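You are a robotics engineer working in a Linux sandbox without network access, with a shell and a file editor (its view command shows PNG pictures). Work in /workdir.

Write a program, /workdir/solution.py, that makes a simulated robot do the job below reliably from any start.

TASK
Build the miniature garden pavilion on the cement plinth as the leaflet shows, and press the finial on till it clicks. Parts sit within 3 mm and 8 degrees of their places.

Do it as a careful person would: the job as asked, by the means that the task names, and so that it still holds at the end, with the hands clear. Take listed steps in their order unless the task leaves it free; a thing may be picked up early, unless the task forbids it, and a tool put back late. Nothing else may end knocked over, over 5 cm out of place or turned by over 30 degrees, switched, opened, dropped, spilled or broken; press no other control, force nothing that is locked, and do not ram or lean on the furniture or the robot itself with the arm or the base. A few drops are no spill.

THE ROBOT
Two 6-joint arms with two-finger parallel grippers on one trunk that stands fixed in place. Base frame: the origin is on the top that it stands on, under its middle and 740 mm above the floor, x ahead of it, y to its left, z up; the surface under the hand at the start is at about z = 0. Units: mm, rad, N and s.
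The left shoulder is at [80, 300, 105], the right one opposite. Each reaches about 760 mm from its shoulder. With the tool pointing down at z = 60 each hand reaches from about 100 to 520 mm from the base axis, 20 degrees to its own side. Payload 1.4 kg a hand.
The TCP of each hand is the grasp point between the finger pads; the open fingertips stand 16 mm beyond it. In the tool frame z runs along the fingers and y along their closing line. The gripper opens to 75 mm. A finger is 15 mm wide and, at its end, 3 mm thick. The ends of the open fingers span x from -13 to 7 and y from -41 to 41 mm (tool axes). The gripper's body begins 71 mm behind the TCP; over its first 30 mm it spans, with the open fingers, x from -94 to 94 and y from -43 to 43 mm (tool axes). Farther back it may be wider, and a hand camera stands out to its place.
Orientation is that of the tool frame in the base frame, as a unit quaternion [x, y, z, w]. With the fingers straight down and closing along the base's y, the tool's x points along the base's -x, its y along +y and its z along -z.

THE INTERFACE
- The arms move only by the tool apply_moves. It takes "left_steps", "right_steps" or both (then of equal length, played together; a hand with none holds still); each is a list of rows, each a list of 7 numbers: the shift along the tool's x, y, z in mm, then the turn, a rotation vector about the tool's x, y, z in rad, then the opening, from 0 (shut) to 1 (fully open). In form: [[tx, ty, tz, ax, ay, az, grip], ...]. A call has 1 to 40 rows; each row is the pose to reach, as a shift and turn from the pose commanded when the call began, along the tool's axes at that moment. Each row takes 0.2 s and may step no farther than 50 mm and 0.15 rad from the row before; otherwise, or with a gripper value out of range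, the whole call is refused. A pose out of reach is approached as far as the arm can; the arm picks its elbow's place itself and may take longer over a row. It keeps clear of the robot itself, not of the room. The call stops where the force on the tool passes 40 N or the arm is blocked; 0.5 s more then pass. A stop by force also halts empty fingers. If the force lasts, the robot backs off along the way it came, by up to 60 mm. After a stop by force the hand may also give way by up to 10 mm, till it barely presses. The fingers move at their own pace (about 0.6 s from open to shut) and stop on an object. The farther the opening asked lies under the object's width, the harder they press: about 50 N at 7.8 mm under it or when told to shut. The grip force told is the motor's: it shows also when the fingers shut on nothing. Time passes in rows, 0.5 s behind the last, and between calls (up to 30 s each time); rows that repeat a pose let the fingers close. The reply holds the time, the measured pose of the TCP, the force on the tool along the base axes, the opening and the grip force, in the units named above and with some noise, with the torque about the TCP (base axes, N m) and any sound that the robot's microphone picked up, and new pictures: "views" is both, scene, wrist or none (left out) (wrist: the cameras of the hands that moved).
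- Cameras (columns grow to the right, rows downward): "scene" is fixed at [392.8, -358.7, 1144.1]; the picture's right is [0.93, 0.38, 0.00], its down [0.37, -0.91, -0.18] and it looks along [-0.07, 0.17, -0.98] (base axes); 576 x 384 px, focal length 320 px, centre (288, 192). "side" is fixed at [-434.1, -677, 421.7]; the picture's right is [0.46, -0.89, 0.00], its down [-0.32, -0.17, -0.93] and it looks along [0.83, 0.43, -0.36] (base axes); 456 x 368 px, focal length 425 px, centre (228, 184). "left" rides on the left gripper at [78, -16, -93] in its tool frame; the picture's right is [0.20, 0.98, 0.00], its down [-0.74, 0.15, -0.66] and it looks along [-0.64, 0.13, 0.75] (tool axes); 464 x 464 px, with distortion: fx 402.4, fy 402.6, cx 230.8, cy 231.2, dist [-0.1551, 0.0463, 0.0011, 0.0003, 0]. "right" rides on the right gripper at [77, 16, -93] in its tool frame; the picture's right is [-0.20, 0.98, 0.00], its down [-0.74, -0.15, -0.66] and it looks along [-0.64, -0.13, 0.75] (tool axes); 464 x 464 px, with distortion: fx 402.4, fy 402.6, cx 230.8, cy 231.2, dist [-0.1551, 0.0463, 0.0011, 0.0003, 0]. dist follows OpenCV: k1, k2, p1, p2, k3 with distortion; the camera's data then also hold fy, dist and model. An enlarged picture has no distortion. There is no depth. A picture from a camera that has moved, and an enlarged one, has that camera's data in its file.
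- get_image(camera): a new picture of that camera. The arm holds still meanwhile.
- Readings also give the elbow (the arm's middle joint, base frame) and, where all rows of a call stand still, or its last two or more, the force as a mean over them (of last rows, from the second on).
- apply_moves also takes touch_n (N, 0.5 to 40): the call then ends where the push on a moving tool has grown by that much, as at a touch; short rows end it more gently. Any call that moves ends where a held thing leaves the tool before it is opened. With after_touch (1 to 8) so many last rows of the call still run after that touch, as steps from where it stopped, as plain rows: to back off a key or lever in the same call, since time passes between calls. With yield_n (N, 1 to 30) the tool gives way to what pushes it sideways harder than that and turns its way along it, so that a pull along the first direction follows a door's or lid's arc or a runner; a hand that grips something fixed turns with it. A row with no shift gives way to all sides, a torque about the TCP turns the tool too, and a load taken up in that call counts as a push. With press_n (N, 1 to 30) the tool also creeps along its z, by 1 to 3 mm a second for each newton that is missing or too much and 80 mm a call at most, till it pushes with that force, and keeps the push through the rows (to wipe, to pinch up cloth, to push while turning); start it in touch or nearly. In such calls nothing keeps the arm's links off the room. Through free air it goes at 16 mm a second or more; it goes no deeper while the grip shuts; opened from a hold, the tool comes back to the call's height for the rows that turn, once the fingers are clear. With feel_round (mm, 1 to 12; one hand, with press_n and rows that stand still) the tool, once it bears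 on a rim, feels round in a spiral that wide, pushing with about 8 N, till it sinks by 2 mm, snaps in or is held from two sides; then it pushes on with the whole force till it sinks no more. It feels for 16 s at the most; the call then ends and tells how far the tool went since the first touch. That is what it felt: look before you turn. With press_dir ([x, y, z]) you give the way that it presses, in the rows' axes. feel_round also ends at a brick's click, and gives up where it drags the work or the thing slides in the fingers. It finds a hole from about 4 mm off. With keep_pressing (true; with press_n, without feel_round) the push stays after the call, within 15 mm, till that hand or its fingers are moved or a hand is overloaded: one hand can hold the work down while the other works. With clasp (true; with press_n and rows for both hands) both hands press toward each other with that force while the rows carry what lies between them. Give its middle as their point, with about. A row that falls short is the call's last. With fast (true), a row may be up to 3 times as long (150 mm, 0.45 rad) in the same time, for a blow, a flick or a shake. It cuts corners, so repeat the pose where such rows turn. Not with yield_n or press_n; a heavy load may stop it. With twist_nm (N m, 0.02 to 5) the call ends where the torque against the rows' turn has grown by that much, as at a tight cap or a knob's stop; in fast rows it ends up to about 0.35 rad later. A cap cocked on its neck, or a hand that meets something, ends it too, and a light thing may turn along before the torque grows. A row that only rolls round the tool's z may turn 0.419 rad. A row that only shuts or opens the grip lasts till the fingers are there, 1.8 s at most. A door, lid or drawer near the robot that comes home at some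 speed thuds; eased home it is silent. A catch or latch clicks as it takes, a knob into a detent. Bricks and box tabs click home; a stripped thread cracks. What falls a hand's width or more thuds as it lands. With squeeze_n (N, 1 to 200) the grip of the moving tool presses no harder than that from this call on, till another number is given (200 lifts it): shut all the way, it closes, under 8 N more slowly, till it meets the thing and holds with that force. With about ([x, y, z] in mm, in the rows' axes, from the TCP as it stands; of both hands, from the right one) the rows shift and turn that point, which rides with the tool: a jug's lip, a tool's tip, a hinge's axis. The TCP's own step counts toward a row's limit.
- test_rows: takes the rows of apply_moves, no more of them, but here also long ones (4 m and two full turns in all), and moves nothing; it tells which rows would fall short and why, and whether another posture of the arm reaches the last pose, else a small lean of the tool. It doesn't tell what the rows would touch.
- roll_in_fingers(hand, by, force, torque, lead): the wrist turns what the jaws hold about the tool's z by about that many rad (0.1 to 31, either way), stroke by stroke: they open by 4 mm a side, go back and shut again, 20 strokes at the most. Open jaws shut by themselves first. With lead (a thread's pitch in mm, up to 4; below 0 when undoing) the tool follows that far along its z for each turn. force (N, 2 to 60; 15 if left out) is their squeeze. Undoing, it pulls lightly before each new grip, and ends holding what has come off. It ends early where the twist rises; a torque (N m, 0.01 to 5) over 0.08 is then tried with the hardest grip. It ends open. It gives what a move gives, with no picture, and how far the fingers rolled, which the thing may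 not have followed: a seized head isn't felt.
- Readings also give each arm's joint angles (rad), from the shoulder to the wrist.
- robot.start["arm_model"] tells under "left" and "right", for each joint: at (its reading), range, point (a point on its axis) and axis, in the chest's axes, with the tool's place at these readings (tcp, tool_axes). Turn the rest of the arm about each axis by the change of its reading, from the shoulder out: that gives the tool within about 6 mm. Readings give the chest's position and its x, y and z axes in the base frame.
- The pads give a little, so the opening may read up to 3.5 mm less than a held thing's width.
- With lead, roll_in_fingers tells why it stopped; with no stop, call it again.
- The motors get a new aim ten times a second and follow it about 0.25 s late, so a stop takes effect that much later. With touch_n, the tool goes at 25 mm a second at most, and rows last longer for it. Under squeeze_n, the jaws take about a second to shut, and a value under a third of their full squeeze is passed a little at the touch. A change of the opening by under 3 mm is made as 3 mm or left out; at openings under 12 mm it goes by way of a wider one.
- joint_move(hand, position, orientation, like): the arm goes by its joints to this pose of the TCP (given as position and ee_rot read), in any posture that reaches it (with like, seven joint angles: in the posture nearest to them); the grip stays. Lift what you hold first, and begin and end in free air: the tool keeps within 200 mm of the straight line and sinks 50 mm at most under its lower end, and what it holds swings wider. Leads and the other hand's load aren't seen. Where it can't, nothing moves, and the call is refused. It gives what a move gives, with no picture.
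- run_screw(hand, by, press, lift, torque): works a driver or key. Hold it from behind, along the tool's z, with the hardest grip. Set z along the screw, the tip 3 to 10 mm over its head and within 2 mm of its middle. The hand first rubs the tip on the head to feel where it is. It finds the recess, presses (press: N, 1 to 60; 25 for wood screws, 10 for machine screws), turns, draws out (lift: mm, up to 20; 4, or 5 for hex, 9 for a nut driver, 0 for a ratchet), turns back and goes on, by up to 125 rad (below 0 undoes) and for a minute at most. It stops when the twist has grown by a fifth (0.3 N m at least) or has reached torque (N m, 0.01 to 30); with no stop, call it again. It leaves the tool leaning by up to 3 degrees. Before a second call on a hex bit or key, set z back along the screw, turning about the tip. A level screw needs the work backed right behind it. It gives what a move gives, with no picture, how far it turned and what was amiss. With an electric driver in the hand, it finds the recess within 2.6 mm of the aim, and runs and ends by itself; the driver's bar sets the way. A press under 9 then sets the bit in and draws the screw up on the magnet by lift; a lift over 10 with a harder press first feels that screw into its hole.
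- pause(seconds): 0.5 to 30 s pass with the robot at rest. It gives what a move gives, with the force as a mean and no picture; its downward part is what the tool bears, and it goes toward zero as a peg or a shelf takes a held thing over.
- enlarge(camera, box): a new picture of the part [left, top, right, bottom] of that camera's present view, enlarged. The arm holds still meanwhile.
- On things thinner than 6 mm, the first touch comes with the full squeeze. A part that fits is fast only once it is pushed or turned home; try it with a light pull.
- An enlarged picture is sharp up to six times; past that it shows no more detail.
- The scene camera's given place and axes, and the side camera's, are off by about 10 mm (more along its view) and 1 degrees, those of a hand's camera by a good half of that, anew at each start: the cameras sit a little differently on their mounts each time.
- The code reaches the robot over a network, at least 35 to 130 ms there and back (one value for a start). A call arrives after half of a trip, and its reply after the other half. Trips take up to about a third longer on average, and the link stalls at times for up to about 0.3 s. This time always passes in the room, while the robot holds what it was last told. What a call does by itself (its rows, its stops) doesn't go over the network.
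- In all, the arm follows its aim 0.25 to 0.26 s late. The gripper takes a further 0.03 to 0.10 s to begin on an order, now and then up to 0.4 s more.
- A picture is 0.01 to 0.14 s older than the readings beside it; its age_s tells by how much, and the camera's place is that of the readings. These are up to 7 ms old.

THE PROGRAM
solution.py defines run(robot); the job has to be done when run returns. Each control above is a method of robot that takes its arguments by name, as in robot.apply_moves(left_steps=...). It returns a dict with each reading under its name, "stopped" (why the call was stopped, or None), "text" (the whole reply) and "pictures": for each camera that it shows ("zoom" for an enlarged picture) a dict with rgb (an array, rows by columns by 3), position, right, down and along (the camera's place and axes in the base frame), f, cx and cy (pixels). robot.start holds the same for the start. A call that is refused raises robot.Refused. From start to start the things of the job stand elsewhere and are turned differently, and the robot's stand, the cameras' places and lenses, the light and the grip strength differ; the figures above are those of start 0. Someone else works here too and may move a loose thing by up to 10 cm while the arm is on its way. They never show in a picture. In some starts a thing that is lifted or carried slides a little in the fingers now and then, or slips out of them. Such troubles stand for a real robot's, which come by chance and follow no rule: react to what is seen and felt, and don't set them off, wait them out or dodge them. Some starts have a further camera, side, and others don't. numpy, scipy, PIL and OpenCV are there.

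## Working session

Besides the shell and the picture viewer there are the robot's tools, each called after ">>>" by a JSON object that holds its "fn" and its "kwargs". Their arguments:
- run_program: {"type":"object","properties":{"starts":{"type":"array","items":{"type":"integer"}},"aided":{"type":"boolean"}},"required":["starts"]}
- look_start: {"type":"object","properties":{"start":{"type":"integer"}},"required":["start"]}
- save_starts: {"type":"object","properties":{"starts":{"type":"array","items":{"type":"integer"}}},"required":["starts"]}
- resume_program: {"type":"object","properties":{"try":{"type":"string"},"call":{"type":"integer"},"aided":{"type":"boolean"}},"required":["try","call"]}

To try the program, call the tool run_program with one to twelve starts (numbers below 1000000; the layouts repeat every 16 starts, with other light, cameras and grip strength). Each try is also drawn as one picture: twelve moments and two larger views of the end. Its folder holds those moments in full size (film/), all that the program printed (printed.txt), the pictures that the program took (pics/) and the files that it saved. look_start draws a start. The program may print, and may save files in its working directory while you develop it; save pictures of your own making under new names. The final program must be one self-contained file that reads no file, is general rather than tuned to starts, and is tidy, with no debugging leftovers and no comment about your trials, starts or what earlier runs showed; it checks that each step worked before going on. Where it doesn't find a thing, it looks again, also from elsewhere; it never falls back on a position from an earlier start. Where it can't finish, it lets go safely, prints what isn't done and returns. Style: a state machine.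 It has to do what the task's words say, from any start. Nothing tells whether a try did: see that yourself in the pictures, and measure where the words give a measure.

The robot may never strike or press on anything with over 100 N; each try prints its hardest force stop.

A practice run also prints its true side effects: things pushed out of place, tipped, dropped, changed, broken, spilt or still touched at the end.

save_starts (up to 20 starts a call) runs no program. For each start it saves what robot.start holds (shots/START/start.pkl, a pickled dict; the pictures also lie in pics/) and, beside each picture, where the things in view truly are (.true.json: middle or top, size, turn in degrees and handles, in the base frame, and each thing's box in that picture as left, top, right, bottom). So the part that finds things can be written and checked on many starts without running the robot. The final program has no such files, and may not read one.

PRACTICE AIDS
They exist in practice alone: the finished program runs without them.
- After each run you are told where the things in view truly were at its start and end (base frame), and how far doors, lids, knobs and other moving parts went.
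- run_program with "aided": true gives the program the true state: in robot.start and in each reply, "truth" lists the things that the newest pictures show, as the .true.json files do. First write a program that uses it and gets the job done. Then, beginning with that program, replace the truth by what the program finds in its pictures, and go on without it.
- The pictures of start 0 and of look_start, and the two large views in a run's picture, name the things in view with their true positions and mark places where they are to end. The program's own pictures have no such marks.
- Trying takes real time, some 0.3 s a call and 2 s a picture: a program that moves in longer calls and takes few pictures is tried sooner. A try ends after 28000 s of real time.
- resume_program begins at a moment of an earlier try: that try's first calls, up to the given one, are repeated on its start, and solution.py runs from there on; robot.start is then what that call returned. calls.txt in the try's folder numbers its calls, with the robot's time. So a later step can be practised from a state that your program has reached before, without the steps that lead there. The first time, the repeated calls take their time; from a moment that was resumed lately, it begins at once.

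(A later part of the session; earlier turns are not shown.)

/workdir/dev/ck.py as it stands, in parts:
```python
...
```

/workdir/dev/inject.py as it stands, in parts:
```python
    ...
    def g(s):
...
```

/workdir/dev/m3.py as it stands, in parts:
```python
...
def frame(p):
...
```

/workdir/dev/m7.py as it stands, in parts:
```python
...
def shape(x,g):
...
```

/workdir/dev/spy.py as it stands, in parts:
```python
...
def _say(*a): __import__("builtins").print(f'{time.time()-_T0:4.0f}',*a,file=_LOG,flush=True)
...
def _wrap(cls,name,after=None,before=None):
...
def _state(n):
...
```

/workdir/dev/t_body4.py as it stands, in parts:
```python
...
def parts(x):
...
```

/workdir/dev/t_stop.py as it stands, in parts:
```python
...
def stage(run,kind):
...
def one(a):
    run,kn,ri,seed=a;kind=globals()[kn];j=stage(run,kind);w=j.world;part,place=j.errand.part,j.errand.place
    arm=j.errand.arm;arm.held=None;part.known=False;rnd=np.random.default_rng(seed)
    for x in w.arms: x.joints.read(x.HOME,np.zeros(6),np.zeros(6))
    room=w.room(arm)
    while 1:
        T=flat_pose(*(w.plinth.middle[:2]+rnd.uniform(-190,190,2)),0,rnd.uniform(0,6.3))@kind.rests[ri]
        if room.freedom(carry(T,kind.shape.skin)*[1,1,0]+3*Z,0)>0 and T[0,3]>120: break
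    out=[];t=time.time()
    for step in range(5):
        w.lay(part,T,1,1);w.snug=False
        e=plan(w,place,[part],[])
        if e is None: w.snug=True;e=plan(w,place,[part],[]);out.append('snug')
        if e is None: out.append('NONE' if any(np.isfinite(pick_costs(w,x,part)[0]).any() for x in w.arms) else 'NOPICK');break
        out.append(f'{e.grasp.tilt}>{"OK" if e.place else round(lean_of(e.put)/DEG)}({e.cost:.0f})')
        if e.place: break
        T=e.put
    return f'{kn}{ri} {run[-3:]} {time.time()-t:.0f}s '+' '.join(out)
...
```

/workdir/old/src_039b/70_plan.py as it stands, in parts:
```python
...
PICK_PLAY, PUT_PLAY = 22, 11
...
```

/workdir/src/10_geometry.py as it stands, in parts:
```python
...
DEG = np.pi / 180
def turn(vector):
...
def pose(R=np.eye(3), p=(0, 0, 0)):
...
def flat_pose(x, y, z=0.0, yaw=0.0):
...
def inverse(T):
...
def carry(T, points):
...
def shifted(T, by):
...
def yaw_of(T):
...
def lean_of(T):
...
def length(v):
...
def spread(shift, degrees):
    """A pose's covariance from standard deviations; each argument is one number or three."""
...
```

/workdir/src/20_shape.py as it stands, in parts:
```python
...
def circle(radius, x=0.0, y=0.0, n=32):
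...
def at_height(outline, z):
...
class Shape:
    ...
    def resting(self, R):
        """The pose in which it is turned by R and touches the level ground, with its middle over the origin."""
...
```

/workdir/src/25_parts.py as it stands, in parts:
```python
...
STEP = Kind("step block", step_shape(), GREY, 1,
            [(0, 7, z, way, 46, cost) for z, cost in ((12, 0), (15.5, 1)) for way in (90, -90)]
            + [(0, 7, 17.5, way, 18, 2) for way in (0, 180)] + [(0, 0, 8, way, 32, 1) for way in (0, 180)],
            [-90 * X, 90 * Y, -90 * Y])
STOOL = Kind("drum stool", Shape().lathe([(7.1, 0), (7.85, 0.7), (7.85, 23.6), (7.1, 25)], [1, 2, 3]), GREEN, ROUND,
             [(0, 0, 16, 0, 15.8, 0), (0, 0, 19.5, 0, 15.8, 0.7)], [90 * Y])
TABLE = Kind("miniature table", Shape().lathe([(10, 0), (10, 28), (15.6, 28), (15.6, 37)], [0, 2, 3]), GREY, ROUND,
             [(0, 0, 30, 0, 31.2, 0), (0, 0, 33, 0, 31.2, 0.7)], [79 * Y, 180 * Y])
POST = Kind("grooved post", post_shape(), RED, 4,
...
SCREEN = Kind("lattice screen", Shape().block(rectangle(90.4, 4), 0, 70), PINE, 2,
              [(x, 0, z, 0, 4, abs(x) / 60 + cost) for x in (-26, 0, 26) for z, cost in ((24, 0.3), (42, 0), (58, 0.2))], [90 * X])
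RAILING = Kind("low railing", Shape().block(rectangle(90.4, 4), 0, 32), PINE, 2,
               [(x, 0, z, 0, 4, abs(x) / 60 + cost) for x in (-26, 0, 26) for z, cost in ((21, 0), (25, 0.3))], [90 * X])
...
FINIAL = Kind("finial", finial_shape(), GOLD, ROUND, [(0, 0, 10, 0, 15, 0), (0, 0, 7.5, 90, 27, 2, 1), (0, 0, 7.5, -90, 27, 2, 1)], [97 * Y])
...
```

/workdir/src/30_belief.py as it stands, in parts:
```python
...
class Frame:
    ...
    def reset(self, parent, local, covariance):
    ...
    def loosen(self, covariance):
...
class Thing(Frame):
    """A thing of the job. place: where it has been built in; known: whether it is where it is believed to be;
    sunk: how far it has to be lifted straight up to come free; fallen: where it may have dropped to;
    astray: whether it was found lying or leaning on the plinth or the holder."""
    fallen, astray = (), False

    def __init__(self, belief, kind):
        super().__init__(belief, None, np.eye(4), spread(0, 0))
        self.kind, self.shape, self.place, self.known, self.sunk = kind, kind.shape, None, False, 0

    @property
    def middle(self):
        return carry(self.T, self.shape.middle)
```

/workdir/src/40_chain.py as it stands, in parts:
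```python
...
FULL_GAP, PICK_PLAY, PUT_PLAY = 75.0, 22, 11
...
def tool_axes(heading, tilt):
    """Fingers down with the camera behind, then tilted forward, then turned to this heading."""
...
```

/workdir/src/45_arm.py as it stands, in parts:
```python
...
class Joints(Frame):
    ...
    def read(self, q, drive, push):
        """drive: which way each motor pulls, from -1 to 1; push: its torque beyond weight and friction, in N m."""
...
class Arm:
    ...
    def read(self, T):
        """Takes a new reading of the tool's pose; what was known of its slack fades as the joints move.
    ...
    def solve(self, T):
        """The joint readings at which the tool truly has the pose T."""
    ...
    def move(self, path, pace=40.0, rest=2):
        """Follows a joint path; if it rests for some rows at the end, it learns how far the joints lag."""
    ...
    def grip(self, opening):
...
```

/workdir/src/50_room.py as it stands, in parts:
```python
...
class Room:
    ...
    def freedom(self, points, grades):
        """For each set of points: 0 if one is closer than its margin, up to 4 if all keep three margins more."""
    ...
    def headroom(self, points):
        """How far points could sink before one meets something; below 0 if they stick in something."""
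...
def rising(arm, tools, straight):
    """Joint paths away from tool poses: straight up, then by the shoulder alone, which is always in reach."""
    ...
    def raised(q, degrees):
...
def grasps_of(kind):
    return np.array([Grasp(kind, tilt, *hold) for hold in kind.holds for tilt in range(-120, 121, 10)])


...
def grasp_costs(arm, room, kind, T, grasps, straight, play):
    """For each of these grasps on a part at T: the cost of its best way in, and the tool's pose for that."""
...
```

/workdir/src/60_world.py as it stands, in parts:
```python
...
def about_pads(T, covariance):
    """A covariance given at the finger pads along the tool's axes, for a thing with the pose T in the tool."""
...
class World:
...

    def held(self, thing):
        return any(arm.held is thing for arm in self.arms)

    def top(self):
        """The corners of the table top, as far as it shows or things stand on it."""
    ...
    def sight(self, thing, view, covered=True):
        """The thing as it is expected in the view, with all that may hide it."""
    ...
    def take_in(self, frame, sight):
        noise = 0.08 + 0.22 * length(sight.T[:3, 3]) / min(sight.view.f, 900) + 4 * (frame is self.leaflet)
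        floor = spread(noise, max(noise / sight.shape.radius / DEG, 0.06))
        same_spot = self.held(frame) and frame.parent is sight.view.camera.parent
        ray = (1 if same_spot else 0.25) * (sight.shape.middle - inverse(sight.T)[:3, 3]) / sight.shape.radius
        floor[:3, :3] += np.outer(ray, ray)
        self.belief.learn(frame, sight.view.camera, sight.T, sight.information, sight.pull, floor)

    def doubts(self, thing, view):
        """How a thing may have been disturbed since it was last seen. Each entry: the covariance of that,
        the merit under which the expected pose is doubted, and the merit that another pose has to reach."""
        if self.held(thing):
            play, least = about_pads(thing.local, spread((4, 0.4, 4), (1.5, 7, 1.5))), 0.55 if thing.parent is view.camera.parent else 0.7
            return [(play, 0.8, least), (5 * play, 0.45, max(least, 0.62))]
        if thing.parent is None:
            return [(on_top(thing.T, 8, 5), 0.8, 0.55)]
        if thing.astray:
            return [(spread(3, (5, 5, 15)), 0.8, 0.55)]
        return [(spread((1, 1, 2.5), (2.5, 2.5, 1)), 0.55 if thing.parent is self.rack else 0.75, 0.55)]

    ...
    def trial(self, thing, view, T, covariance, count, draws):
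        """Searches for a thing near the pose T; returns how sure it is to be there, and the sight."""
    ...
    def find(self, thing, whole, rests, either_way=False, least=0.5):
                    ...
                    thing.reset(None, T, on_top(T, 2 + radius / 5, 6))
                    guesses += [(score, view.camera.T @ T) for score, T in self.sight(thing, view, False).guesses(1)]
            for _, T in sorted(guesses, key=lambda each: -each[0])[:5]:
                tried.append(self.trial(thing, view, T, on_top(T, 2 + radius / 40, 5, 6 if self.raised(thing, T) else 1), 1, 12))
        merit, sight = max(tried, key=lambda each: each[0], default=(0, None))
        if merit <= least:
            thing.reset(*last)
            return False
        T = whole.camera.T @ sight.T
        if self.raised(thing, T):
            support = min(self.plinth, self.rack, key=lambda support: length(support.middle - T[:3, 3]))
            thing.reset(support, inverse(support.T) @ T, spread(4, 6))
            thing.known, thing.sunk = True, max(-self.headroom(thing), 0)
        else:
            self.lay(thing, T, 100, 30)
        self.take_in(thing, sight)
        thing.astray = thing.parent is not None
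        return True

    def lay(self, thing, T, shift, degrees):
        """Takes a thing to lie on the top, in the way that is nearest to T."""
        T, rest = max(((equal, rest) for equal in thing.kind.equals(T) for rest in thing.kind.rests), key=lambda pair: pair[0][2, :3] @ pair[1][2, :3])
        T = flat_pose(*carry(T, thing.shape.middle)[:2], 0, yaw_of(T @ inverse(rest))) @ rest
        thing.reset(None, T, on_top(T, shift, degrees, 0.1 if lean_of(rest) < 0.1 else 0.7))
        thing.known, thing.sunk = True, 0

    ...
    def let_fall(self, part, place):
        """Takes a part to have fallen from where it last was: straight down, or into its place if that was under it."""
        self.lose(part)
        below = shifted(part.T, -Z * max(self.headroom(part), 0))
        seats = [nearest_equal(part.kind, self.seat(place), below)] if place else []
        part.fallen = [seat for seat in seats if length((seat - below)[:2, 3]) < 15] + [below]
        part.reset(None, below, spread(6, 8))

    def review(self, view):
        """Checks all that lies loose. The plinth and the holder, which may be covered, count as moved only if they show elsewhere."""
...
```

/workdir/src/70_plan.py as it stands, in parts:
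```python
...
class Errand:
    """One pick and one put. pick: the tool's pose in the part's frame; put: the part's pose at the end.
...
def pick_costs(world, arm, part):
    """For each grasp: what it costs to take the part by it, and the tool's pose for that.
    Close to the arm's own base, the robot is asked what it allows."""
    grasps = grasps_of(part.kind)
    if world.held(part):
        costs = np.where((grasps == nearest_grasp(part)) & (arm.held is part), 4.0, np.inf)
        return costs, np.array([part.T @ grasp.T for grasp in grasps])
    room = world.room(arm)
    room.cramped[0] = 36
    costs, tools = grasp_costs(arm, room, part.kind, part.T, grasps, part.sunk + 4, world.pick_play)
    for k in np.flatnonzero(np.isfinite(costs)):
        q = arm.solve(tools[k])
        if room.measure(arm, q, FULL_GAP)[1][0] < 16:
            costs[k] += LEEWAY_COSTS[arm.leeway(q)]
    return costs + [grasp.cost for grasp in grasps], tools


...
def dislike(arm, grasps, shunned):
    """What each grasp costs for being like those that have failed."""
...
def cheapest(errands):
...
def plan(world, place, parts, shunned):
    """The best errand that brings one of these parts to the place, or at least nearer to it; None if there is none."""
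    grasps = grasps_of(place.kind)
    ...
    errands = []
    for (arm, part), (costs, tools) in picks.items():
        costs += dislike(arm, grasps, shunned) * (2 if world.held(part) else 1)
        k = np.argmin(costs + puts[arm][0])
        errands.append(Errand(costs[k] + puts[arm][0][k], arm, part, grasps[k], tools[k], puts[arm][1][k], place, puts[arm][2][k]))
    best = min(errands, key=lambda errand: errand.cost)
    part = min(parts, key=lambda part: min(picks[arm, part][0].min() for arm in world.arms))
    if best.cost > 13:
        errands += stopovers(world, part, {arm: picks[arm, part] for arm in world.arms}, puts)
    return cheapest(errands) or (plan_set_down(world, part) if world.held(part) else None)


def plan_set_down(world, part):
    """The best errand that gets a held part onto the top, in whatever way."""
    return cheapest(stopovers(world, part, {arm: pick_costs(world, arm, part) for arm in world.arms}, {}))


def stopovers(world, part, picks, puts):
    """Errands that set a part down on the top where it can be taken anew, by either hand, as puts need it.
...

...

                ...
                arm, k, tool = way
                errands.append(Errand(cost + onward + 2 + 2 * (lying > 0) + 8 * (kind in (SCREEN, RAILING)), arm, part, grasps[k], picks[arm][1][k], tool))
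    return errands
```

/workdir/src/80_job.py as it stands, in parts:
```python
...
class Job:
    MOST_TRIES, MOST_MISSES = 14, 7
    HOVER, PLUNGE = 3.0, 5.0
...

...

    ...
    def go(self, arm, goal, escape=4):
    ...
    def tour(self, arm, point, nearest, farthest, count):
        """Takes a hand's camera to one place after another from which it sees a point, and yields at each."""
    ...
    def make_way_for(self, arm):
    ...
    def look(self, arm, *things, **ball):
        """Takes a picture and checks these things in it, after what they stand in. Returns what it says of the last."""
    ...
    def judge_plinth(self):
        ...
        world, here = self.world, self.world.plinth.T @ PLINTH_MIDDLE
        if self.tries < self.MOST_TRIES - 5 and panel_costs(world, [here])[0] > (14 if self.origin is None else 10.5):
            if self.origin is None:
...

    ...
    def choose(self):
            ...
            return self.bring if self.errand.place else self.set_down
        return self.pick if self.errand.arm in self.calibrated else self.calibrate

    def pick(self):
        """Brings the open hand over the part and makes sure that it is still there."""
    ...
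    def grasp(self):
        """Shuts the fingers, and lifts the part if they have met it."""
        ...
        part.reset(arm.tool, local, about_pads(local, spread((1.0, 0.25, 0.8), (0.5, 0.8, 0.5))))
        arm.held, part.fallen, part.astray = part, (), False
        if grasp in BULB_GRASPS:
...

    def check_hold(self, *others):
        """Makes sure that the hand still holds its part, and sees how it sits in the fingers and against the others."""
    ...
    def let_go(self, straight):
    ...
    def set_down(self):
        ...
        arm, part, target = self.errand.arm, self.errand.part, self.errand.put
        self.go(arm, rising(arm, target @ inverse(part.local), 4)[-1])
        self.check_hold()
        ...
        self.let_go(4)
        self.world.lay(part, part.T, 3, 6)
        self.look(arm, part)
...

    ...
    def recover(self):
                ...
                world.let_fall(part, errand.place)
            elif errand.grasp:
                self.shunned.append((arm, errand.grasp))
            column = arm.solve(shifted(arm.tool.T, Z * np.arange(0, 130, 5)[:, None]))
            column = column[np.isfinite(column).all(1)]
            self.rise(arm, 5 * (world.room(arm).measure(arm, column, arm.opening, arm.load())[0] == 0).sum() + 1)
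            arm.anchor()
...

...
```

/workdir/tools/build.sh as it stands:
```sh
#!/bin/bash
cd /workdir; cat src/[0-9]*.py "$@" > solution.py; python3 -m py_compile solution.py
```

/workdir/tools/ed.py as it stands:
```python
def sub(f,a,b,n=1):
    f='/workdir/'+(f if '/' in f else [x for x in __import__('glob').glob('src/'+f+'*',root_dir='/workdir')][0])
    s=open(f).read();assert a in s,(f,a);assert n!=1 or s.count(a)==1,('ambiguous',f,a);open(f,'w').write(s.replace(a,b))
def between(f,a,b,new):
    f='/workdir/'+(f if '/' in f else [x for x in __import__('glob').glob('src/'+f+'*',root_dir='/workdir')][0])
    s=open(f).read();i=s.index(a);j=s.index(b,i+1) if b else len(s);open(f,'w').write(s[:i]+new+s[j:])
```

```bash
cd /workdir && cp -r src old/src_043 && PYTHONPATH=tools python3 - <<'EOF'
from ed import *
# parts
sub('25',"""            [-90 * X, 90 * Y, -90 * Y])""","""            [-90 * X, 90 * X, 90 * Y, -90 * Y, 150 * X, 180 * X])""")
sub('25',"""[(0, 0, 16, 0, 15.8, 0), (0, 0, 19.5, 0, 15.8, 0.7)], [90 * Y])""","""[(0, 0, 16, 0, 15.8, 0), (0, 0, 19.5, 0, 15.8, 0.7), (0, 0, 9, 90, 25, 4, 1)], [90 * Y])""")
sub('25',"""[(0, 0, 30, 0, 31.2, 0), (0, 0, 33, 0, 31.2, 0.7)], [79 * Y, 180 * Y])""","""[(0, 0, 30, 0, 31.2, 0), (0, 0, 33, 0, 31.2, 0.7), (0, 0, 8, 0, 20, 3), (0, 0, 14, 90, 38, 4, 1)], [79 * Y, 180 * Y])""")
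sub('50',"for tilt in range(-120, 121, 10)])","for tilt in range(-170, 181, 10)])")
sub('30',"""    astray: whether it was found lying or leaning on the plinth or the holder.\"\"\"
    fallen, astray = (), False""","""    astray: whether it was found lying or leaning on the plinth or the holder; vague: whether it may lie the other way round.\"\"\"
    fallen, astray, vague = (), False, False""")
# world
sub('60',"""        same_spot = self.held(frame) and frame.parent is sight.view.camera.parent
        ray = (1 if same_spot else 0.25) * (sight.shape.middle - inverse(sight.T)[:3, 3]) / sight.shape.radius
""","""        ray = (sight.shape.middle - inverse(sight.T)[:3, 3]) / sight.shape.radius
        ray *= max(length(ray) / 3, 1) if self.held(frame) and frame.parent is sight.view.camera.parent else 0.25
""")
sub('60',"(5 * play, 0.45, max(least, 0.62))]","(5 * play, 0.45, 0.62)]")
between('60',"""        T = whole.camera.T @ sight.T
        if self.raised(thing, T):""","""    def lay(self""","""        self.adopt(thing, sight)
        return True

    def adopt(self, thing, sight):
        \"\"\"Takes a loose thing to be where a sight has it.\"\"\"
        T = sight.view.camera.T @ sight.T
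        if self.raised(thing, T):
            support = min(self.plinth, self.rack, key=lambda support: length(support.middle - T[:3, 3]))
            thing.reset(support, inverse(support.T) @ T, spread(4, 6))
            thing.known, thing.sunk = True, max(-self.headroom(thing), 0)
        else:
            self.lay(thing, T, 100, 30)
        self.take_in(thing, sight)
        thing.astray = thing.parent is not None

    def reversals(self, part, view):
        \"\"\"The best sights of a part as it is believed to lie, and after half a turn about each of its axes.\"\"\"
        middle, slides = part.shape.middle, pose(p=Z * np.linspace(-1, 1, 7)[:, None] * part.shape.radius / 4)
        poses = [part.T @ pose(turn(np.pi * axis), middle) @ pose(p=-middle) @ slides for axis in (0 * X, X, Y, Z)]
        return [max((self.trial(part, view, T, spread(2, 2), 1, 8)[1] for T in each), key=lambda sight: sight.evidence) for each in poses]

""")
sub('60',"""        part.reset(None, below, spread(6, 8))
""","""        part.reset(None, below, spread(6, 8))
        part.vague = True
""")
# plan
sub('70',"""        costs += dislike(arm, grasps, shunned) * (2 if world.held(part) else 1)
        k = np.argmin(costs + puts[arm][0])
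        errands.append(Errand(costs[k] + puts[arm][0][k], arm, part, grasps[k], tools[k], puts[arm][1][k], place, puts[arm][2][k]))
""","""        if not world.held(part):
            costs += dislike(arm, grasps, shunned)
        total = costs + puts[arm][0] + 3 * world.held(part) * dislike(arm, grasps, shunned)
        k = total.argmin()
        errands.append(Errand(total[k], arm, part, grasps[k], tools[k], puts[arm][1][k], place, puts[arm][2][k]))
""")
sub('70',"""    return cheapest(errands) or (plan_set_down(world, part) if world.held(part) else None)
""","""    return cheapest(errands) or (plan_set_down(world, part) if world.snug or world.held(part) else None)
""")
sub('70',"The best errand that gets a held part onto the top, in whatever way.","The best errand that gets a part onto the open top, as nearly upright as may be.")
sub('70',"""                errands.append(Errand(cost + onward + 2 + 2 * (lying > 0) + 8 * (kind in (SCREEN, RAILING)), arm, part, grasps[k], picks[arm][1][k], tool))""",
"""                cost += onward + 2 + (1.3 if puts else 4) * lean_of(T) + 4 * (lying == len(kind.rests)) + 8 * (kind in (SCREEN, RAILING))
                errands.append(Errand(cost, arm, part, grasps[k], picks[arm][1][k], tool))""")
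# job
sub('80',"MOST_TRIES, MOST_MISSES = 14, 7","MOST_TRIES, MOST_PULLS, MOST_MISSES = 20, 9, 4")
sub('80',"self.tries < self.MOST_TRIES - 5 and","self.tries < self.MOST_PULLS and")
sub('80',"""        return self.pick if self.errand.arm in self.calibrated else self.calibrate

    def pick(self):""","""        return self.calibrate if self.errand.arm not in self.calibrated else self.examine if self.errand.part.vague else self.pick

    def examine(self):
        \"\"\"Looks at a fallen part from close by, to tell it from itself turned over or end for end.\"\"\"
        world, arm, part = self.world, self.errand.arm, self.errand.part
        self.make_way_for(arm)
        arm.grip(FULL_GAP)
        votes, part.vague = np.zeros(4), False
        for _ in self.tour(arm, part.middle, 190, 260, 3):
            if self.look(arm, part):
                sights = world.reversals(part, self.view)
                votes += [sight.evidence for sight in sights]
                world.adopt(part, sights[votes.argmax()])
                votes = votes[np.arange(4) ^ votes.argmax()]
        return self.choose

    def pick(self):""")
sub('80',"arm.held, part.fallen, part.astray = part, (), False","arm.held, part.fallen, part.astray, part.vague = part, (), False, False")
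sub('80',"""            elif errand.grasp:
                self.shunned.append((arm, errand.grasp))
""","""            elif errand.grasp:
                self.shunned.append((arm, errand.grasp))
            if arm.held:
                part.loosen(about_pads(part.local, spread((3, 0.3, 3), (1, 4, 1))))
""")
EOF
cat >> dev/spy.py <<'EOF'
_wrap(World,'reversals',lambda w,r,c,p,v:_say(f'    v{v.n} reversals',[f'{s.evidence:.0f}/{s.merit:.2f}' for s in r]))
_wrap(Job,'examine',None,_state('examine'))
EOF
tail -22 dev/spy.py; tools/build.sh dev/spy.py && cd dev && timeout 560 python3 t_stop.py STEP TABLE STOOL 2>&1 | tail -50
```

```text
def _resumed(robot):
    """The job of the checkpoint named in /workdir/resume.txt, and the state to go on with."""
    name=open('/workdir/resume.txt').read().strip();u=_Un(open(name,'rb'));u.robot=robot
    job,_N[0],robot.first,top=u.load();robot.start=robot.first;_C[0]=int(name.split('ck')[-1][:4]);state=name.split('ck')[-1][5:-4]
    job.world.top=lambda:top;_IDS[id(job.world.top)]='none'
    for a in job.world.arms: a.__dict__.setdefault("angles",a.q)
    new=Job(robot)
    for a,b in [(job.world.scene,new.world.scene)]+[(a.camera,b.camera) for a,b in zip(job.world.arms,new.world.arms)]: a.cast=b.cast
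    for a,b in [(job,new),(job.world,new.world),*zip(job.world.arms,new.world.arms)]:
        for k,v in b.__dict__.items(): a.__dict__.setdefault(k,v)
    return job,state
def run(robot):
    spy=_Robot(robot)
    if robot.start['t']>0:
        job,state=_resumed(spy)
        job.fold_arms=(lambda:_probe(job)) if '_probe' in globals() else getattr(job,state);_IDS[id(job.fold_arms)]='none'
    else: job=Job(spy);pickle.dump({k:v for k,v in robot.start.items() if k!='pictures'},open('start.pkl','wb'))
    try: job.run()
    except Exception: _say(traceback.format_exc());raise
    finally: _flush();_dump();_say('END',_C[0],'calls',job.tries,'tries',_rss())
_wrap(World,'reversals',lambda w,r,c,p,v:_say(f'    v{v.n} reversals',[f'{s.evidence:.0f}/{s.merit:.2f}' for s in r]))
_wrap(Job,'examine',None,_state('examine'))
STEP1 t98 9s snug 130>90(20) snug 110>90(18) snug 100>90(17) snug 100>90(17) snug 100>90(17)
STEP1 101 2s snug NOPICK
STEP1 103 1s snug NOPICK
STEP1 106 6s snug 110>90(19) snug 100>90(17) snug 100>90(17) snug 100>90(17) snug 100>90(17)
STEP2 t98 2s snug 80>90(17) 50>0(18) 20>OK(7)
STEP2 101 2s snug 70>90(17) -40>0(15) 10>OK(7)
STEP2 103 1s -40>0(15) 20>OK(7)
STEP2 106 1s -40>0(15) 20>OK(8)
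STEP3 t98 1s snug NOPICK
STEP3 101 1s snug NOPICK
STEP3 103 3s snug 80>90(20) snug NOPICK
STEP3 106 2s snug 100>90(18) snug NOPICK
STEP4 t98 1s snug NOPICK
STEP4 101 1s snug NOPICK
STEP4 103 3s snug 90>90(17) snug NOPICK
STEP4 106 4s snug -110>90(21) snug 120>90(18) snug NOPICK
STEP5 t98 7s snug -110>90(20) snug 110>90(16) snug 120>90(16) snug 120>90(16) snug 120>90(16)
STEP5 101 2s snug -120>90(20) snug NOPICK
STEP5 103 3s snug -160>150(26) snug NOPICK
STEP5 106 2s snug -120>90(20) -40>0(18) 20>OK(8)
STEP6 t98 3s snug -140>150(24) snug -120>90(20) 50>0(19) 20>OK(8)
STEP6 101 6s snug -150>180(28) snug 180>180(24) snug 180>180(24) snug 180>180(24) snug 180>180(24)
STEP6 103 3s snug -130>90(21) snug NOPICK
STEP6 106 6s snug 180>180(23) snug -130>90(20) snug 140>90(19) snug 140>90(19) snug 140>90(19)
TABLE1 t98 4s 90>79(17) 40>OK(7)
TABLE1 101 4s -50>OK(16)
TABLE1 103 1s -30>OK(8)
TABLE1 106 4s -40>0(14) 20>OK(6)
TABLE2 t98 102s snug 180>180(23) snug 180>180(23) snug 180>180(23) snug 180>180(23) snug 180>180(23)
TABLE2 101 105s snug 180>180(24) snug 180>180(23) snug 180>180(23) snug 180>180(23) snug 180>180(23)
TABLE2 103 95s snug 180>180(23) snug 180>180(23) snug 180>180(23) snug 180>180(23) snug 180>180(23)
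TABLE2 106 75s snug 180>180(23) snug 180>180(23) snug 180>180(23) snug 180>180(23) snug 180>180(23)
STOOL1 t98 8s -90>90(24) 60>OK(11)
STOOL1 101 12s 90>90(22) 60>OK(11)
STOOL1 103 11s 90>90(21) 60>OK(11)
STOOL1 106 9s 90>90(21) 60>OK(11)
```

```bash
cd /workdir/dev && sed -n 1,30p ../src/40_chain.py | grep -n -E "PAD|PLAY|tool_axes" ; grep -n -A4 "def tool_axes" ../src/40_chain.py; cat > t_dbg.py <<'EOF'
from t_stop import *
j=stage('041_start101',STEP);w=j.world;part=j.errand.part;arm=j.errand.arm;arm.held=None
for x in w.arms: x.joints.read(x.HOME,np.zeros(6),np.zeros(6))
P=sys.stdout.write
for ri in range(7):
  for yaw in 0,1,2,3,4,5:
    part.known=False
    T=flat_pose(420,-200,0,yaw)@STEP.rests[ri]
    room=w.room(arm);fr=room.freedom(carry(T,STEP.shape.skin)*[1,1,0]+3*Z,0)
    w.lay(part,T,1,1)
    c=[pick_costs(w,x,part)[0] for x in w.arms]
    P(f'{ri} {yaw} fr{fr} lean {lean_of(part.T)/DEG:.0f} z{part.T[2,3]:.1f} {[int(np.isfinite(k).sum()) for k in c]} {[round(k.min(),1) for k in c]}\n')
P(str([(t.kind.name,t.middle.round()) for t in w.things])+'\n')
EOF
python3 t_dbg.py
```

```text
9:FULL_GAP, PICK_PLAY, PUT_PLAY = 75.0, 22, 11
10:PAD, PALM = np.array([(0.0, 0.0, 12.0), (0.0, 0.0, -70.0)])
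13:def tool_axes(heading, tilt):
28:        tool = zero[5] @ pose(np.array(model["tool_axes"]).T, np.array(model["tcp"]) + start["chest position"])
13:def tool_axes(heading, tilt):
14-    """Fingers down with the camera behind, then tilted forward, then turned to this heading."""
15-    return spin(Z, heading) @ spin(-Y, tilt) @ np.diag([-1.0, 1.0, -1.0])
16-
17-
0 0 fr0 lean 0 z0.0 [0, 0] [np.float64(inf), np.float64(inf)]
0 1 fr0 lean 0 z0.0 [0, 0] [np.float64(inf), np.float64(inf)]
0 2 fr0 lean 0 z0.0 [0, 0] [np.float64(inf), np.float64(inf)]
0 3 fr0 lean 0 z0.0 [0, 0] [np.float64(inf), np.float64(inf)]
0 4 fr0 lean 0 z0.0 [0, 0] [np.float64(inf), np.float64(inf)]
0 5 fr0 lean 0 z0.0 [0, 0] [np.float64(inf), np.float64(inf)]
1 0 fr0 lean 90 z16.0 [0, 0] [np.float64(inf), np.float64(inf)]
1 1 fr0 lean 90 z16.0 [0, 0] [np.float64(inf), np.float64(inf)]
1 2 fr0 lean 90 z16.0 [0, 0] [np.float64(inf), np.float64(inf)]
1 3 fr0 lean 90 z16.0 [0, 0] [np.float64(inf), np.float64(inf)]
1 4 fr0 lean 90 z16.0 [0, 0] [np.float64(inf), np.float64(inf)]
1 5 fr0 lean 90 z16.0 [0, 0] [np.float64(inf), np.float64(inf)]
2 0 fr0 lean 90 z16.0 [0, 0] [np.float64(inf), np.float64(inf)]
2 1 fr0 lean 90 z16.0 [0, 0] [np.float64(inf), np.float64(inf)]
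2 2 fr0 lean 90 z16.0 [0, 0] [np.float64(inf), np.float64(inf)]
2 3 fr0 lean 90 z16.0 [0, 0] [np.float64(inf), np.float64(inf)]
2 4 fr0 lean 90 z16.0 [0, 0] [np.float64(inf), np.float64(inf)]
2 5 fr0 lean 90 z16.0 [0, 0] [np.float64(inf), np.float64(inf)]
3 0 fr0 lean 90 z23.0 [0, 0] [np.float64(inf), np.float64(inf)]
3 1 fr0 lean 90 z23.0 [0, 0] [np.float64(inf), np.float64(inf)]
3 2 fr0 lean 90 z23.0 [0, 0] [np.float64(inf), np.float64(inf)]
3 3 fr0 lean 90 z23.0 [0, 0] [np.float64(inf), np.float64(inf)]
3 4 fr0 lean 90 z23.0 [0, 0] [np.float64(inf), np.float64(inf)]
3 5 fr0 lean 90 z23.0 [0, 0] [np.float64(inf), np.float64(inf)]
4 0 fr0 lean 90 z23.0 [0, 0] [np.float64(inf), np.float64(inf)]
4 1 fr0 lean 90 z23.0 [0, 0] [np.float64(inf), np.float64(inf)]
4 2 fr0 lean 90 z23.0 [0, 0] [np.float64(inf), np.float64(inf)]
4 3 fr0 lean 90 z23.0 [0, 0] [np.float64(inf), np.float64(inf)]
4 4 fr0 lean 90 z23.0 [0, 0] [np.float64(inf), np.float64(inf)]
4 5 fr0 lean 90 z23.0 [0, 0] [np.float64(inf), np.float64(inf)]
5 0 fr0 lean 150 z18.4 [0, 0] [np.float64(inf), np.float64(inf)]
5 1 fr0 lean 150 z18.4 [0, 0] [np.float64(inf), np.float64(inf)]
5 2 fr0 lean 150 z18.4 [0, 0] [np.float64(inf), np.float64(inf)]
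5 3 fr0 lean 150 z18.4 [0, 0] [np.float64(inf), np.float64(inf)]
5 4 fr0 lean 150 z18.4 [0, 0] [np.float64(inf), np.float64(inf)]
5 5 fr0 lean 150 z18.4 [0, 0] [np.float64(inf), np.float64(inf)]
6 0 fr0 lean 180 z20.0 [0, 0] [np.float64(inf), np.float64(inf)]
6 1 fr0 lean 180 z20.0 [0, 0] [np.float64(inf), np.float64(inf)]
6 2 fr0 lean 180 z20.0 [0, 0] [np.float64(inf), np.float64(inf)]
6 3 fr0 lean 180 z20.0 [0, 0] [np.float64(inf), np.float64(inf)]
6 4 fr0 lean 180 z20.0 [0, 0] [np.float64(inf), np.float64(inf)]
6 5 fr0 lean 180 z20.0 [0, 0] [np.float64(inf), np.float64(inf)]
[('leaflet', array([634., 286., 133.])), ('plinth', array([209., -97.,  15.])), ('parts holder', array([225., 170.,   9.])), ('large roof', array([ 433., -166.,   32.])), ('beam frame', array([427., 155.,   6.])), ('small roof', array([ 265., -470.,   25.])), ('lattice screen', array([267., 191.,  41.])), ('grooved post', array([145., 231.,  56.])), ('grooved post', array([171., 177.,  56.])), ('grooved post', array([197., 123.,  56.])), ('grooved post', array([224.,  69.,  56.])), ('low railing', array([205., 222.,  22.])), ('low railing', array([253., 123.,  22.])), ('step block', array([ 420., -200.,   10.])), ('miniature table', array([ 254., -257.,   18.])), ('finial', array([ 297., -346.,    7.])), ('drum stool', array([ 433., -417.,   12.])), ('drum stool', array([ 546., -320.,   12.]))]
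```

```bash
cd /workdir/dev && cat > t_dbg.py <<'EOF'
from t_stop import *
j=stage('041_start101',STEP);w=j.world;part=j.errand.part;arm=j.errand.arm;arm.held=None
for x in w.arms: x.joints.read(x.HOME,np.zeros(6),np.zeros(6))
P=sys.stdout.write
for xy in (400,10),(380,-330):
 for ri in range(7):
  out=[]
  for yaw in 0,.5,1,1.5,2,2.5,3,4,5:
    T=flat_pose(*xy,0,yaw)@STEP.rests[ri]
    w.lay(part,T,1,1)
    c=[pick_costs(w,x,part)[0] for x in w.arms]
    out.append(f'{sum(int(np.isfinite(k).sum()) for k in c)}/{min(k.min() for k in c):.0f}')
  P(f'{xy} {ri} {out}\n')
EOF
python3 t_dbg.py
```

```text
(400, 10) 0 ['30/2', '48/2', '50/2', '30/2', '45/2', '57/2', '37/2', '57/2', '36/2']
(400, 10) 1 ['18/5', '30/5', '28/5', '20/8', '28/5', '38/5', '24/5', '36/4', '22/5']
(400, 10) 2 ['20/4', '32/4', '33/4', '20/4', '30/4', '42/4', '24/4', '36/4', '26/4']
(400, 10) 3 ['10/6', '16/5', '19/5', '11/6', '16/6', '16/5', '10/9', '21/5', '14/5']
(400, 10) 4 ['10/9', '16/5', '19/6', '11/6', '15/5', '16/5', '10/6', '21/5', '14/6']
(400, 10) 5 ['18/4', '30/4', '29/4', '20/4', '26/4', '38/4', '26/4', '35/5', '25/5']
(400, 10) 6 ['21/5', '32/5', '36/5', '22/5', '30/5', '37/5', '25/5', '40/5', '29/5']
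(380, -330) 0 ['30/2', '29/2', '25/2', '31/2', '27/2', '29/2', '37/2', '27/2', '29/2']
(380, -330) 1 ['22/5', '19/7', '12/7', '14/7', '14/7', '20/5', '26/5', '14/5', '14/4']
(380, -330) 2 ['28/4', '23/4', '12/4', '14/4', '16/4', '26/4', '32/4', '14/7', '16/4']
(380, -330) 3 ['8/5', '8/5', '14/6', '16/5', '11/6', '6/8', '6/8', '11/5', '13/6']
(380, -330) 4 ['7/5', '8/5', '14/5', '15/5', '12/5', '6/5', '6/5', '13/6', '13/6']
(380, -330) 5 ['24/5', '19/4', '12/4', '14/4', '14/4', '22/4', '26/4', '14/7', '14/7']
(380, -330) 6 ['22/4', '18/4', '19/4', '22/4', '19/4', '19/4', '22/4', '18/4', '19/4']
```

```bash
cd /workdir && PYTHONPATH=tools python3 - <<'EOF'
from ed import *
sub('25',"""            + [(0, 7, 17.5, way, 18, 2) for way in (0, 180)] + [(0, 0, 8, way, 32, 1) for way in (0, 180)],""",
"""            + [(0, 1, 14, way, 46, 2) for way in (90, -90)]
            + [(0, y, z, way, width, cost) for y, z, width, cost in ((7, 17.5, 18, 2), (0, 8, 32, 1)) for way in (0, 180)],""")
s=open('src/70_plan.py').read()
s=s[:s.index('def stopovers(')]+'''def ways_down(world, part, anyhow):
    """The ways to set a part down, the cheapest first: (cost, pose at rest, pose in which it is let go).
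    At a pinch it may be left to tip into its rest; anyhow: or to tumble as it hangs from upright fingers."""
    kind, ways = part.kind, []
    for rest in kind.rests if anyhow or kind is FINIAL or lean_of(part.T) > 0.5 else kind.rests[:1]:
        size = np.ptp(carry(rest, kind.shape.corners), axis=0)
        for axis in [0 * X] + [X, -X, Y, -Y] * world.snug:
            tipped = kind.shape.resting(turn(axis * np.arctan2(size[1::-1] @ axis[:2] ** 2, size[2]) / 2) @ rest[:3, :3])
            ways.append(((4 if anyhow else 1.3) * lean_of(rest) + length(axis), rest, tipped))
    if anyhow and world.held(part):
        ways.append((12, *[kind.shape.resting(tool_axes(0, 0) @ part.local[:3, :3])] * 2))
    return sorted(ways, key=lambda way: way[0])


def stopovers(world, part, picks, puts):
    """Errands that set a part down on the top where it can be taken anew, by either hand, as puts need it if any are given."""
    kind, grasps, random = part.kind, grasps_of(part.kind), np.random.default_rng(0)
    rooms = {arm: world.room(arm, without=[part]) for arm in world.arms}
    ring = at_height(np.vstack([circle(kind.shape.radius * k + 15) for k in (0, 0.5, 1)]), 6)
    spots = [flat_pose(*spot, 0, random.uniform(0, 2 * np.pi)) for spot in random.uniform(*(world.top() + [[130], [-130]]), (500, 2))]
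    spots = [spot for spot in spots if rooms[world.arms[0]].freedom(carry(spot, ring), 0)]

    def best_grasp(T, costs, play):
        options = []
        for arm in world.arms:
            some = np.flatnonzero(np.isfinite(costs[arm]))
            there, tools = grasp_costs(arm, rooms[arm], kind, T, grasps[some], 4, play)
            options += [(costs[arm][k] + cost, arm, k, tool) for k, cost, tool in zip(some, there, tools)]
        return min(options, key=lambda option: option[0], default=(np.inf,))

    def by_way_of(rest, tipped):
        for count, spot in enumerate(spots):
            cost, *way = best_grasp(spot @ tipped, {arm: picks[arm][0] for arm in world.arms}, PUT_PLAY)
            if puts and np.isfinite(cost):
                cost += best_grasp(spot @ rest, {arm: puts[arm][0] + [grasp.cost for grasp in grasps] for arm in puts}, PICK_PLAY)[0]
            if np.isfinite(cost):
                yield cost + 2 + 8 * (kind in (SCREEN, RAILING)), *way
            elif count > (40 if world.snug else 150):
                return

    errands = []
    for extra, *poses in ways_down(world, part, not puts):
        for cost, arm, k, tool in islice(by_way_of(*poses), 20 * (len(errands) <= 20)):
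            errands.append(Errand(cost + extra, arm, part, grasps[k], picks[arm][1][k], tool))
    return errands
'''
open('src/70_plan.py','w').write(s)
EOF
sed -i 's/room.freedom(carry(T,kind.shape.skin)\*\[1,1,0\]+3\*Z,0)>0/room.freedom(carry(T,kind.shape.skin)*[1,1,0]+12*Z,0)>2/' dev/t_stop.py
tools/build.sh dev/spy.py && cd dev && timeout 560 python3 t_stop.py STEP TABLE STOOL POST FINIAL 2>&1 | tail -60
```

```text
STEP1 t98 7s snug 120>90(18) snug 80>29(21) 20>OK(7)
STEP1 101 2s snug NOPICK
STEP1 103 4s snug 80>29(21) 20>OK(7)
STEP1 106 4s snug 70>29(20) 20>OK(7)
STEP2 t98 3s snug -50>29(20) 20>OK(7)
STEP2 101 3s snug 70>29(17) 10>OK(7)
STEP2 103 3s -40>0(15) 20>OK(8)
STEP2 106 3s -40>0(15) 20>OK(7)
STEP3 t98 2s snug NOPICK
STEP3 101 1s snug NOPICK
STEP3 103 3s snug 80>33(22) 20>OK(7)
STEP3 106 6s snug 100>90(18) snug NOPICK
STEP4 t98 2s snug NOPICK
STEP4 101 1s snug NOPICK
STEP4 103 3s snug 70>33(20) 20>OK(7)
STEP4 106 5s snug -110>90(22) snug NOPICK
STEP5 t98 8s snug -120>90(20) snug 70>29(19) 10>OK(9)
STEP5 101 5s snug -120>90(20) snug NOPICK
STEP5 103 7s snug -160>150(26) snug NOPICK
STEP5 106 17s snug 180>150(22) snug 150>106(17) snug 130>90(16) snug 130>90(16) snug 130>90(16)
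STEP6 t98 11s snug -140>106(20) snug 120>90(16) snug 70>29(20) 10>OK(9)
STEP6 101 9s snug -150>178(26) snug -130>90(20) snug NOPICK
STEP6 103 8s snug -130>90(21) snug NOPICK
STEP6 106 9s snug -130>90(21) snug -40>33(19) 20>OK(7)
TABLE1 t98 5s 90>79(16) 40>OK(7)
TABLE1 101 4s -50>OK(16)
TABLE1 103 1s -30>OK(8)
TABLE1 106 5s -40>0(14) 20>OK(6)
TABLE2 t98 29s snug 150>105(20) 40>OK(8)
TABLE2 101 15s snug 150>105(22) 40>OK(8)
TABLE2 103 28s snug 150>105(21) 50>OK(8)
TABLE2 106 34s snug 150>105(21) -30>OK(8)
STOOL1 t98 3s -90>90(24) 60>OK(11)
STOOL1 101 3s 90>90(23) 60>OK(11)
STOOL1 103 6s 90>90(21) 60>OK(11)
STOOL1 106 8s 90>90(20) 60>OK(11)
POST0 t98 0s 10>OK(8)
POST0 101 1s 10>OK(9)
POST0 103 0s 30>OK(9)
POST0 106 0s 20>OK(8)
POST1 t98 2s -70>OK(17)
POST1 101 2s 90>90(25) 60>OK(13)
POST1 103 2s -50>0(19) 30>OK(9)
POST1 106 1s 60>OK(15)
FINIAL1 t98 0s 90>OK(9)
FINIAL1 101 2s 0>97(20) 60>OK(10)
FINIAL1 103 0s 90>OK(9)
FINIAL1 106 0s 90>OK(9)
```

```bash
cd /workdir/dev && cat > t_dbg.py <<'EOF'
from t_stop import *
import core
P=sys.stdout.write
_plan=core.plan
def plan(w,place,parts,sh):
    part=parts[0]
    c=[pick_costs(w,x,part)[0] for x in w.arms]
    P(f'  snug {w.snug} at {part.middle.round()} yaw {yaw_of(part.T)/DEG:.0f} picks {[[(g.tilt,g.width) for g in grasps_of(part.kind)[np.isfinite(k)]] for k in c]}\n')
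    return _plan(w,place,parts,sh)
import t_stop;t_stop.plan=plan
P(one(('041_start106','STEP',3,3))+'\n')
P(one(('041_start98','STEP',3,0))+'\n')
P(one(('041_start101','STEP',1,1))+'\n')
EOF
python3 t_dbg.py | cut -c1-330
```

```text
  snug False at [327. 102.  23.] yaw -71 picks [[(70, 32), (80, 32), (90, 32), (100, 32), (110, 32), (120, 32), (130, 32), (140, 32)], [(-80, 32), (-70, 32), (-60, 32), (-50, 32)]]
  snug True at [327. 102.  23.] yaw -71 picks [[(100, 32)], []]
  snug False at [207. -66.  23.] yaw -47 picks [[(80, 32), (90, 32), (100, 32), (110, 32), (120, 32), (130, 32), (140, 32)], [(50, 32), (60, 32), (70, 32), (80, 32), (90, 32), (100, 32), (110, 32), (-130, 32), (-120, 32), (-110, 32), (-100, 32), (-90, 32), (-80, 32), (-70, 32), (-60, 32), (-50, 32), (-40, 32)]]
  snug True at [207. -66.  23.] yaw -47 picks [[], []]
STEP3 106 6s snug 100>90(18) snug NOPICK
  snug False at [177. -63.  23.] yaw -31 picks [[], [(-110, 32), (-100, 32), (-90, 32), (-80, 32)]]
  snug True at [177. -63.  23.] yaw -31 picks [[], []]
STEP3 t98 2s snug NOPICK
  snug False at [ 191. -236.   16.] yaw 146 picks [[], [(-100, 46), (-90, 46), (-100, 46), (-90, 46), (-100, 46), (-90, 46)]]
  snug True at [ 191. -236.   16.] yaw 146 picks [[], []]
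STEP1 101 2s snug NOPICK
```

```bash
cd /workdir && grep -n "sunk + 4" src/* | cut -c1-170 && PYTHONPATH=tools python3 - <<'EOF'
from ed import *
import re
for f in 'src/70_plan.py','src/80_job.py':
    s=open(f).read()
    s=s.replace('part.sunk + 4','world.lift(part)' if '70' in f else 'self.world.lift(part)')
    open(f,'w').write(s)
sub('80',"errand.pick, self.world.lift(part))[-1])","errand.pick, world.lift(part))[-1])")
sub('60',"""    def held(self, thing):""","""    def lift(self, part):
        \"\"\"How far the hand moves straight down to a part, and up with it.\"\"\"
        return part.sunk + (CLEAR if self.snug else 4)

    def held(self, thing):""")
sub('40',"FULL_GAP, PICK_PLAY, PUT_PLAY = 75.0, 22, 11","FULL_GAP, PICK_PLAY, PUT_PLAY, CLEAR = 75.0, 22, 11, 26")
sub('70',"grasps[some], 4, play)","grasps[some], CLEAR, play)")
between('80',"""        self.go(arm, rising(arm, target @ inverse(part.local), 4)[-1])""","""        self.world.lay(part, part.T, 3, 6)""","""        self.go(arm, rising(arm, target @ inverse(part.local), CLEAR)[-1])
        self.check_hold()
        path = rising(arm, target @ inverse(part.local), CLEAR)
        arm.move(np.vstack([path[::-1], arm.solve(shifted(target, -2.5 * Z) @ inverse(part.local))]), 6, 4)
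        self.let_go(CLEAR)
""")
EOF
grep -n "lift(part)" src/* | cut -c1-190; tools/build.sh dev/spy.py && cd dev && timeout 560 python3 t_stop.py STEP TABLE STOOL POST FINIAL 2>&1 | tail -60
```

```text
src/70_plan.py:28:    costs, tools = grasp_costs(arm, room, part.kind, part.T, grasps, part.sunk + 4, world.pick_play)
src/80_job.py:265:        self.go(arm, rising(arm, planned @ errand.pick, part.sunk + 4)[-1])
src/80_job.py:305:        arm.move(rising(arm, part.T @ pick, part.sunk + 4)[:-4:-1], 10)
src/80_job.py:308:        arm.move(rising(arm, shifted(part.T @ pick, Z), part.sunk + 4)[-4::-1], 7, 4)
src/80_job.py:326:        self.rise(arm, part.sunk + 4)
src/70_plan.py:28:    costs, tools = grasp_costs(arm, room, part.kind, part.T, grasps, world.lift(part), world.pick_play)
src/80_job.py:265:        self.go(arm, rising(arm, planned @ errand.pick, world.lift(part))[-1])
src/80_job.py:305:        arm.move(rising(arm, part.T @ pick, self.world.lift(part))[:-4:-1], 10)
src/80_job.py:308:        arm.move(rising(arm, shifted(part.T @ pick, Z), self.world.lift(part))[-4::-1], 7, 4)
src/80_job.py:326:        self.rise(arm, self.world.lift(part))
STEP1 t98 7s snug 120>90(18) snug 80>29(21) 20>OK(7)
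STEP1 101 8s snug 120>74(19) snug 80>29(14) 20>0(12) 10>OK(7)
STEP1 103 5s snug 70>29(17) 20>OK(7)
STEP1 106 5s snug 70>29(17) 20>OK(7)
STEP2 t98 3s snug -50>29(19) 20>OK(7)
STEP2 101 4s snug 70>29(16) 10>OK(7)
STEP2 103 4s 50>0(15) 20>OK(7)
STEP2 106 3s -40>0(15) 20>OK(7)
STEP3 t98 5s snug -80>90(20) snug -50>33(20) 20>OK(7)
STEP3 101 2s snug -40>33(20) 10>OK(7)
STEP3 103 3s snug -40>33(17) 20>OK(7)
STEP3 106 4s snug 80>33(19) 20>OK(8)
STEP4 t98 2s snug 80>33(18) 20>OK(7)
STEP4 101 2s snug 70>33(18) 10>OK(7)
STEP4 103 4s snug 80>33(19) 20>OK(7)
STEP4 106 4s snug -40>33(18) 20>OK(7)
STEP5 t98 7s snug 140>90(16) snug 80>29(21) -20>OK(9)
STEP5 101 19s snug 140>90(16) snug 120>90(15) snug 120>90(15) snug 120>90(15) snug 120>90(15)
STEP5 103 13s snug 120>90(16) snug 70>29(18) 20>OK(8)
STEP5 106 20s snug 130>90(15) snug 130>90(15) snug 130>90(15) snug 130>90(15) snug 130>90(15)
STEP6 t98 12s snug -140>106(20) snug 80>29(20) 10>OK(9)
STEP6 101 22s snug 180>150(20) snug 150>106(17) snug 120>90(15) snug 120>90(15) snug 120>90(15)
STEP6 103 21s snug 150>106(17) snug 130>90(15) snug 130>90(15) snug 130>90(15) snug 130>90(15)
STEP6 106 11s snug 150>106(18) 50>0(18) 0>OK(8)
TABLE1 t98 6s 90>79(16) 40>OK(7)
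TABLE1 101 5s -50>OK(16)
TABLE1 103 1s -30>OK(8)
TABLE1 106 6s -40>0(14) 20>OK(6)
TABLE2 t98 36s snug 150>105(20) 40>OK(8)
TABLE2 101 19s snug 150>105(22) 60>OK(9)
TABLE2 103 34s snug 150>105(19) 40>OK(7)
TABLE2 106 41s snug 150>105(19) 50>OK(8)
STOOL1 t98 4s -100>90(24) 60>OK(11)
STOOL1 101 3s 80>90(23) 60>OK(12)
STOOL1 103 6s 90>90(21) 60>OK(11)
STOOL1 106 10s 90>90(20) 60>OK(11)
POST0 t98 0s 10>OK(8)
POST0 101 1s 10>OK(9)
POST0 103 0s 30>OK(9)
POST0 106 0s 20>OK(8)
POST1 t98 2s -70>OK(17)
POST1 101 2s 90>90(25) 60>OK(13)
POST1 103 2s -50>0(19) 30>OK(9)
POST1 106 1s 60>OK(15)
FINIAL1 t98 0s 90>OK(9)
FINIAL1 101 2s 0>97(19) 60>OK(10)
FINIAL1 103 0s 90>OK(9)
FINIAL1 106 0s 90>OK(9)
```

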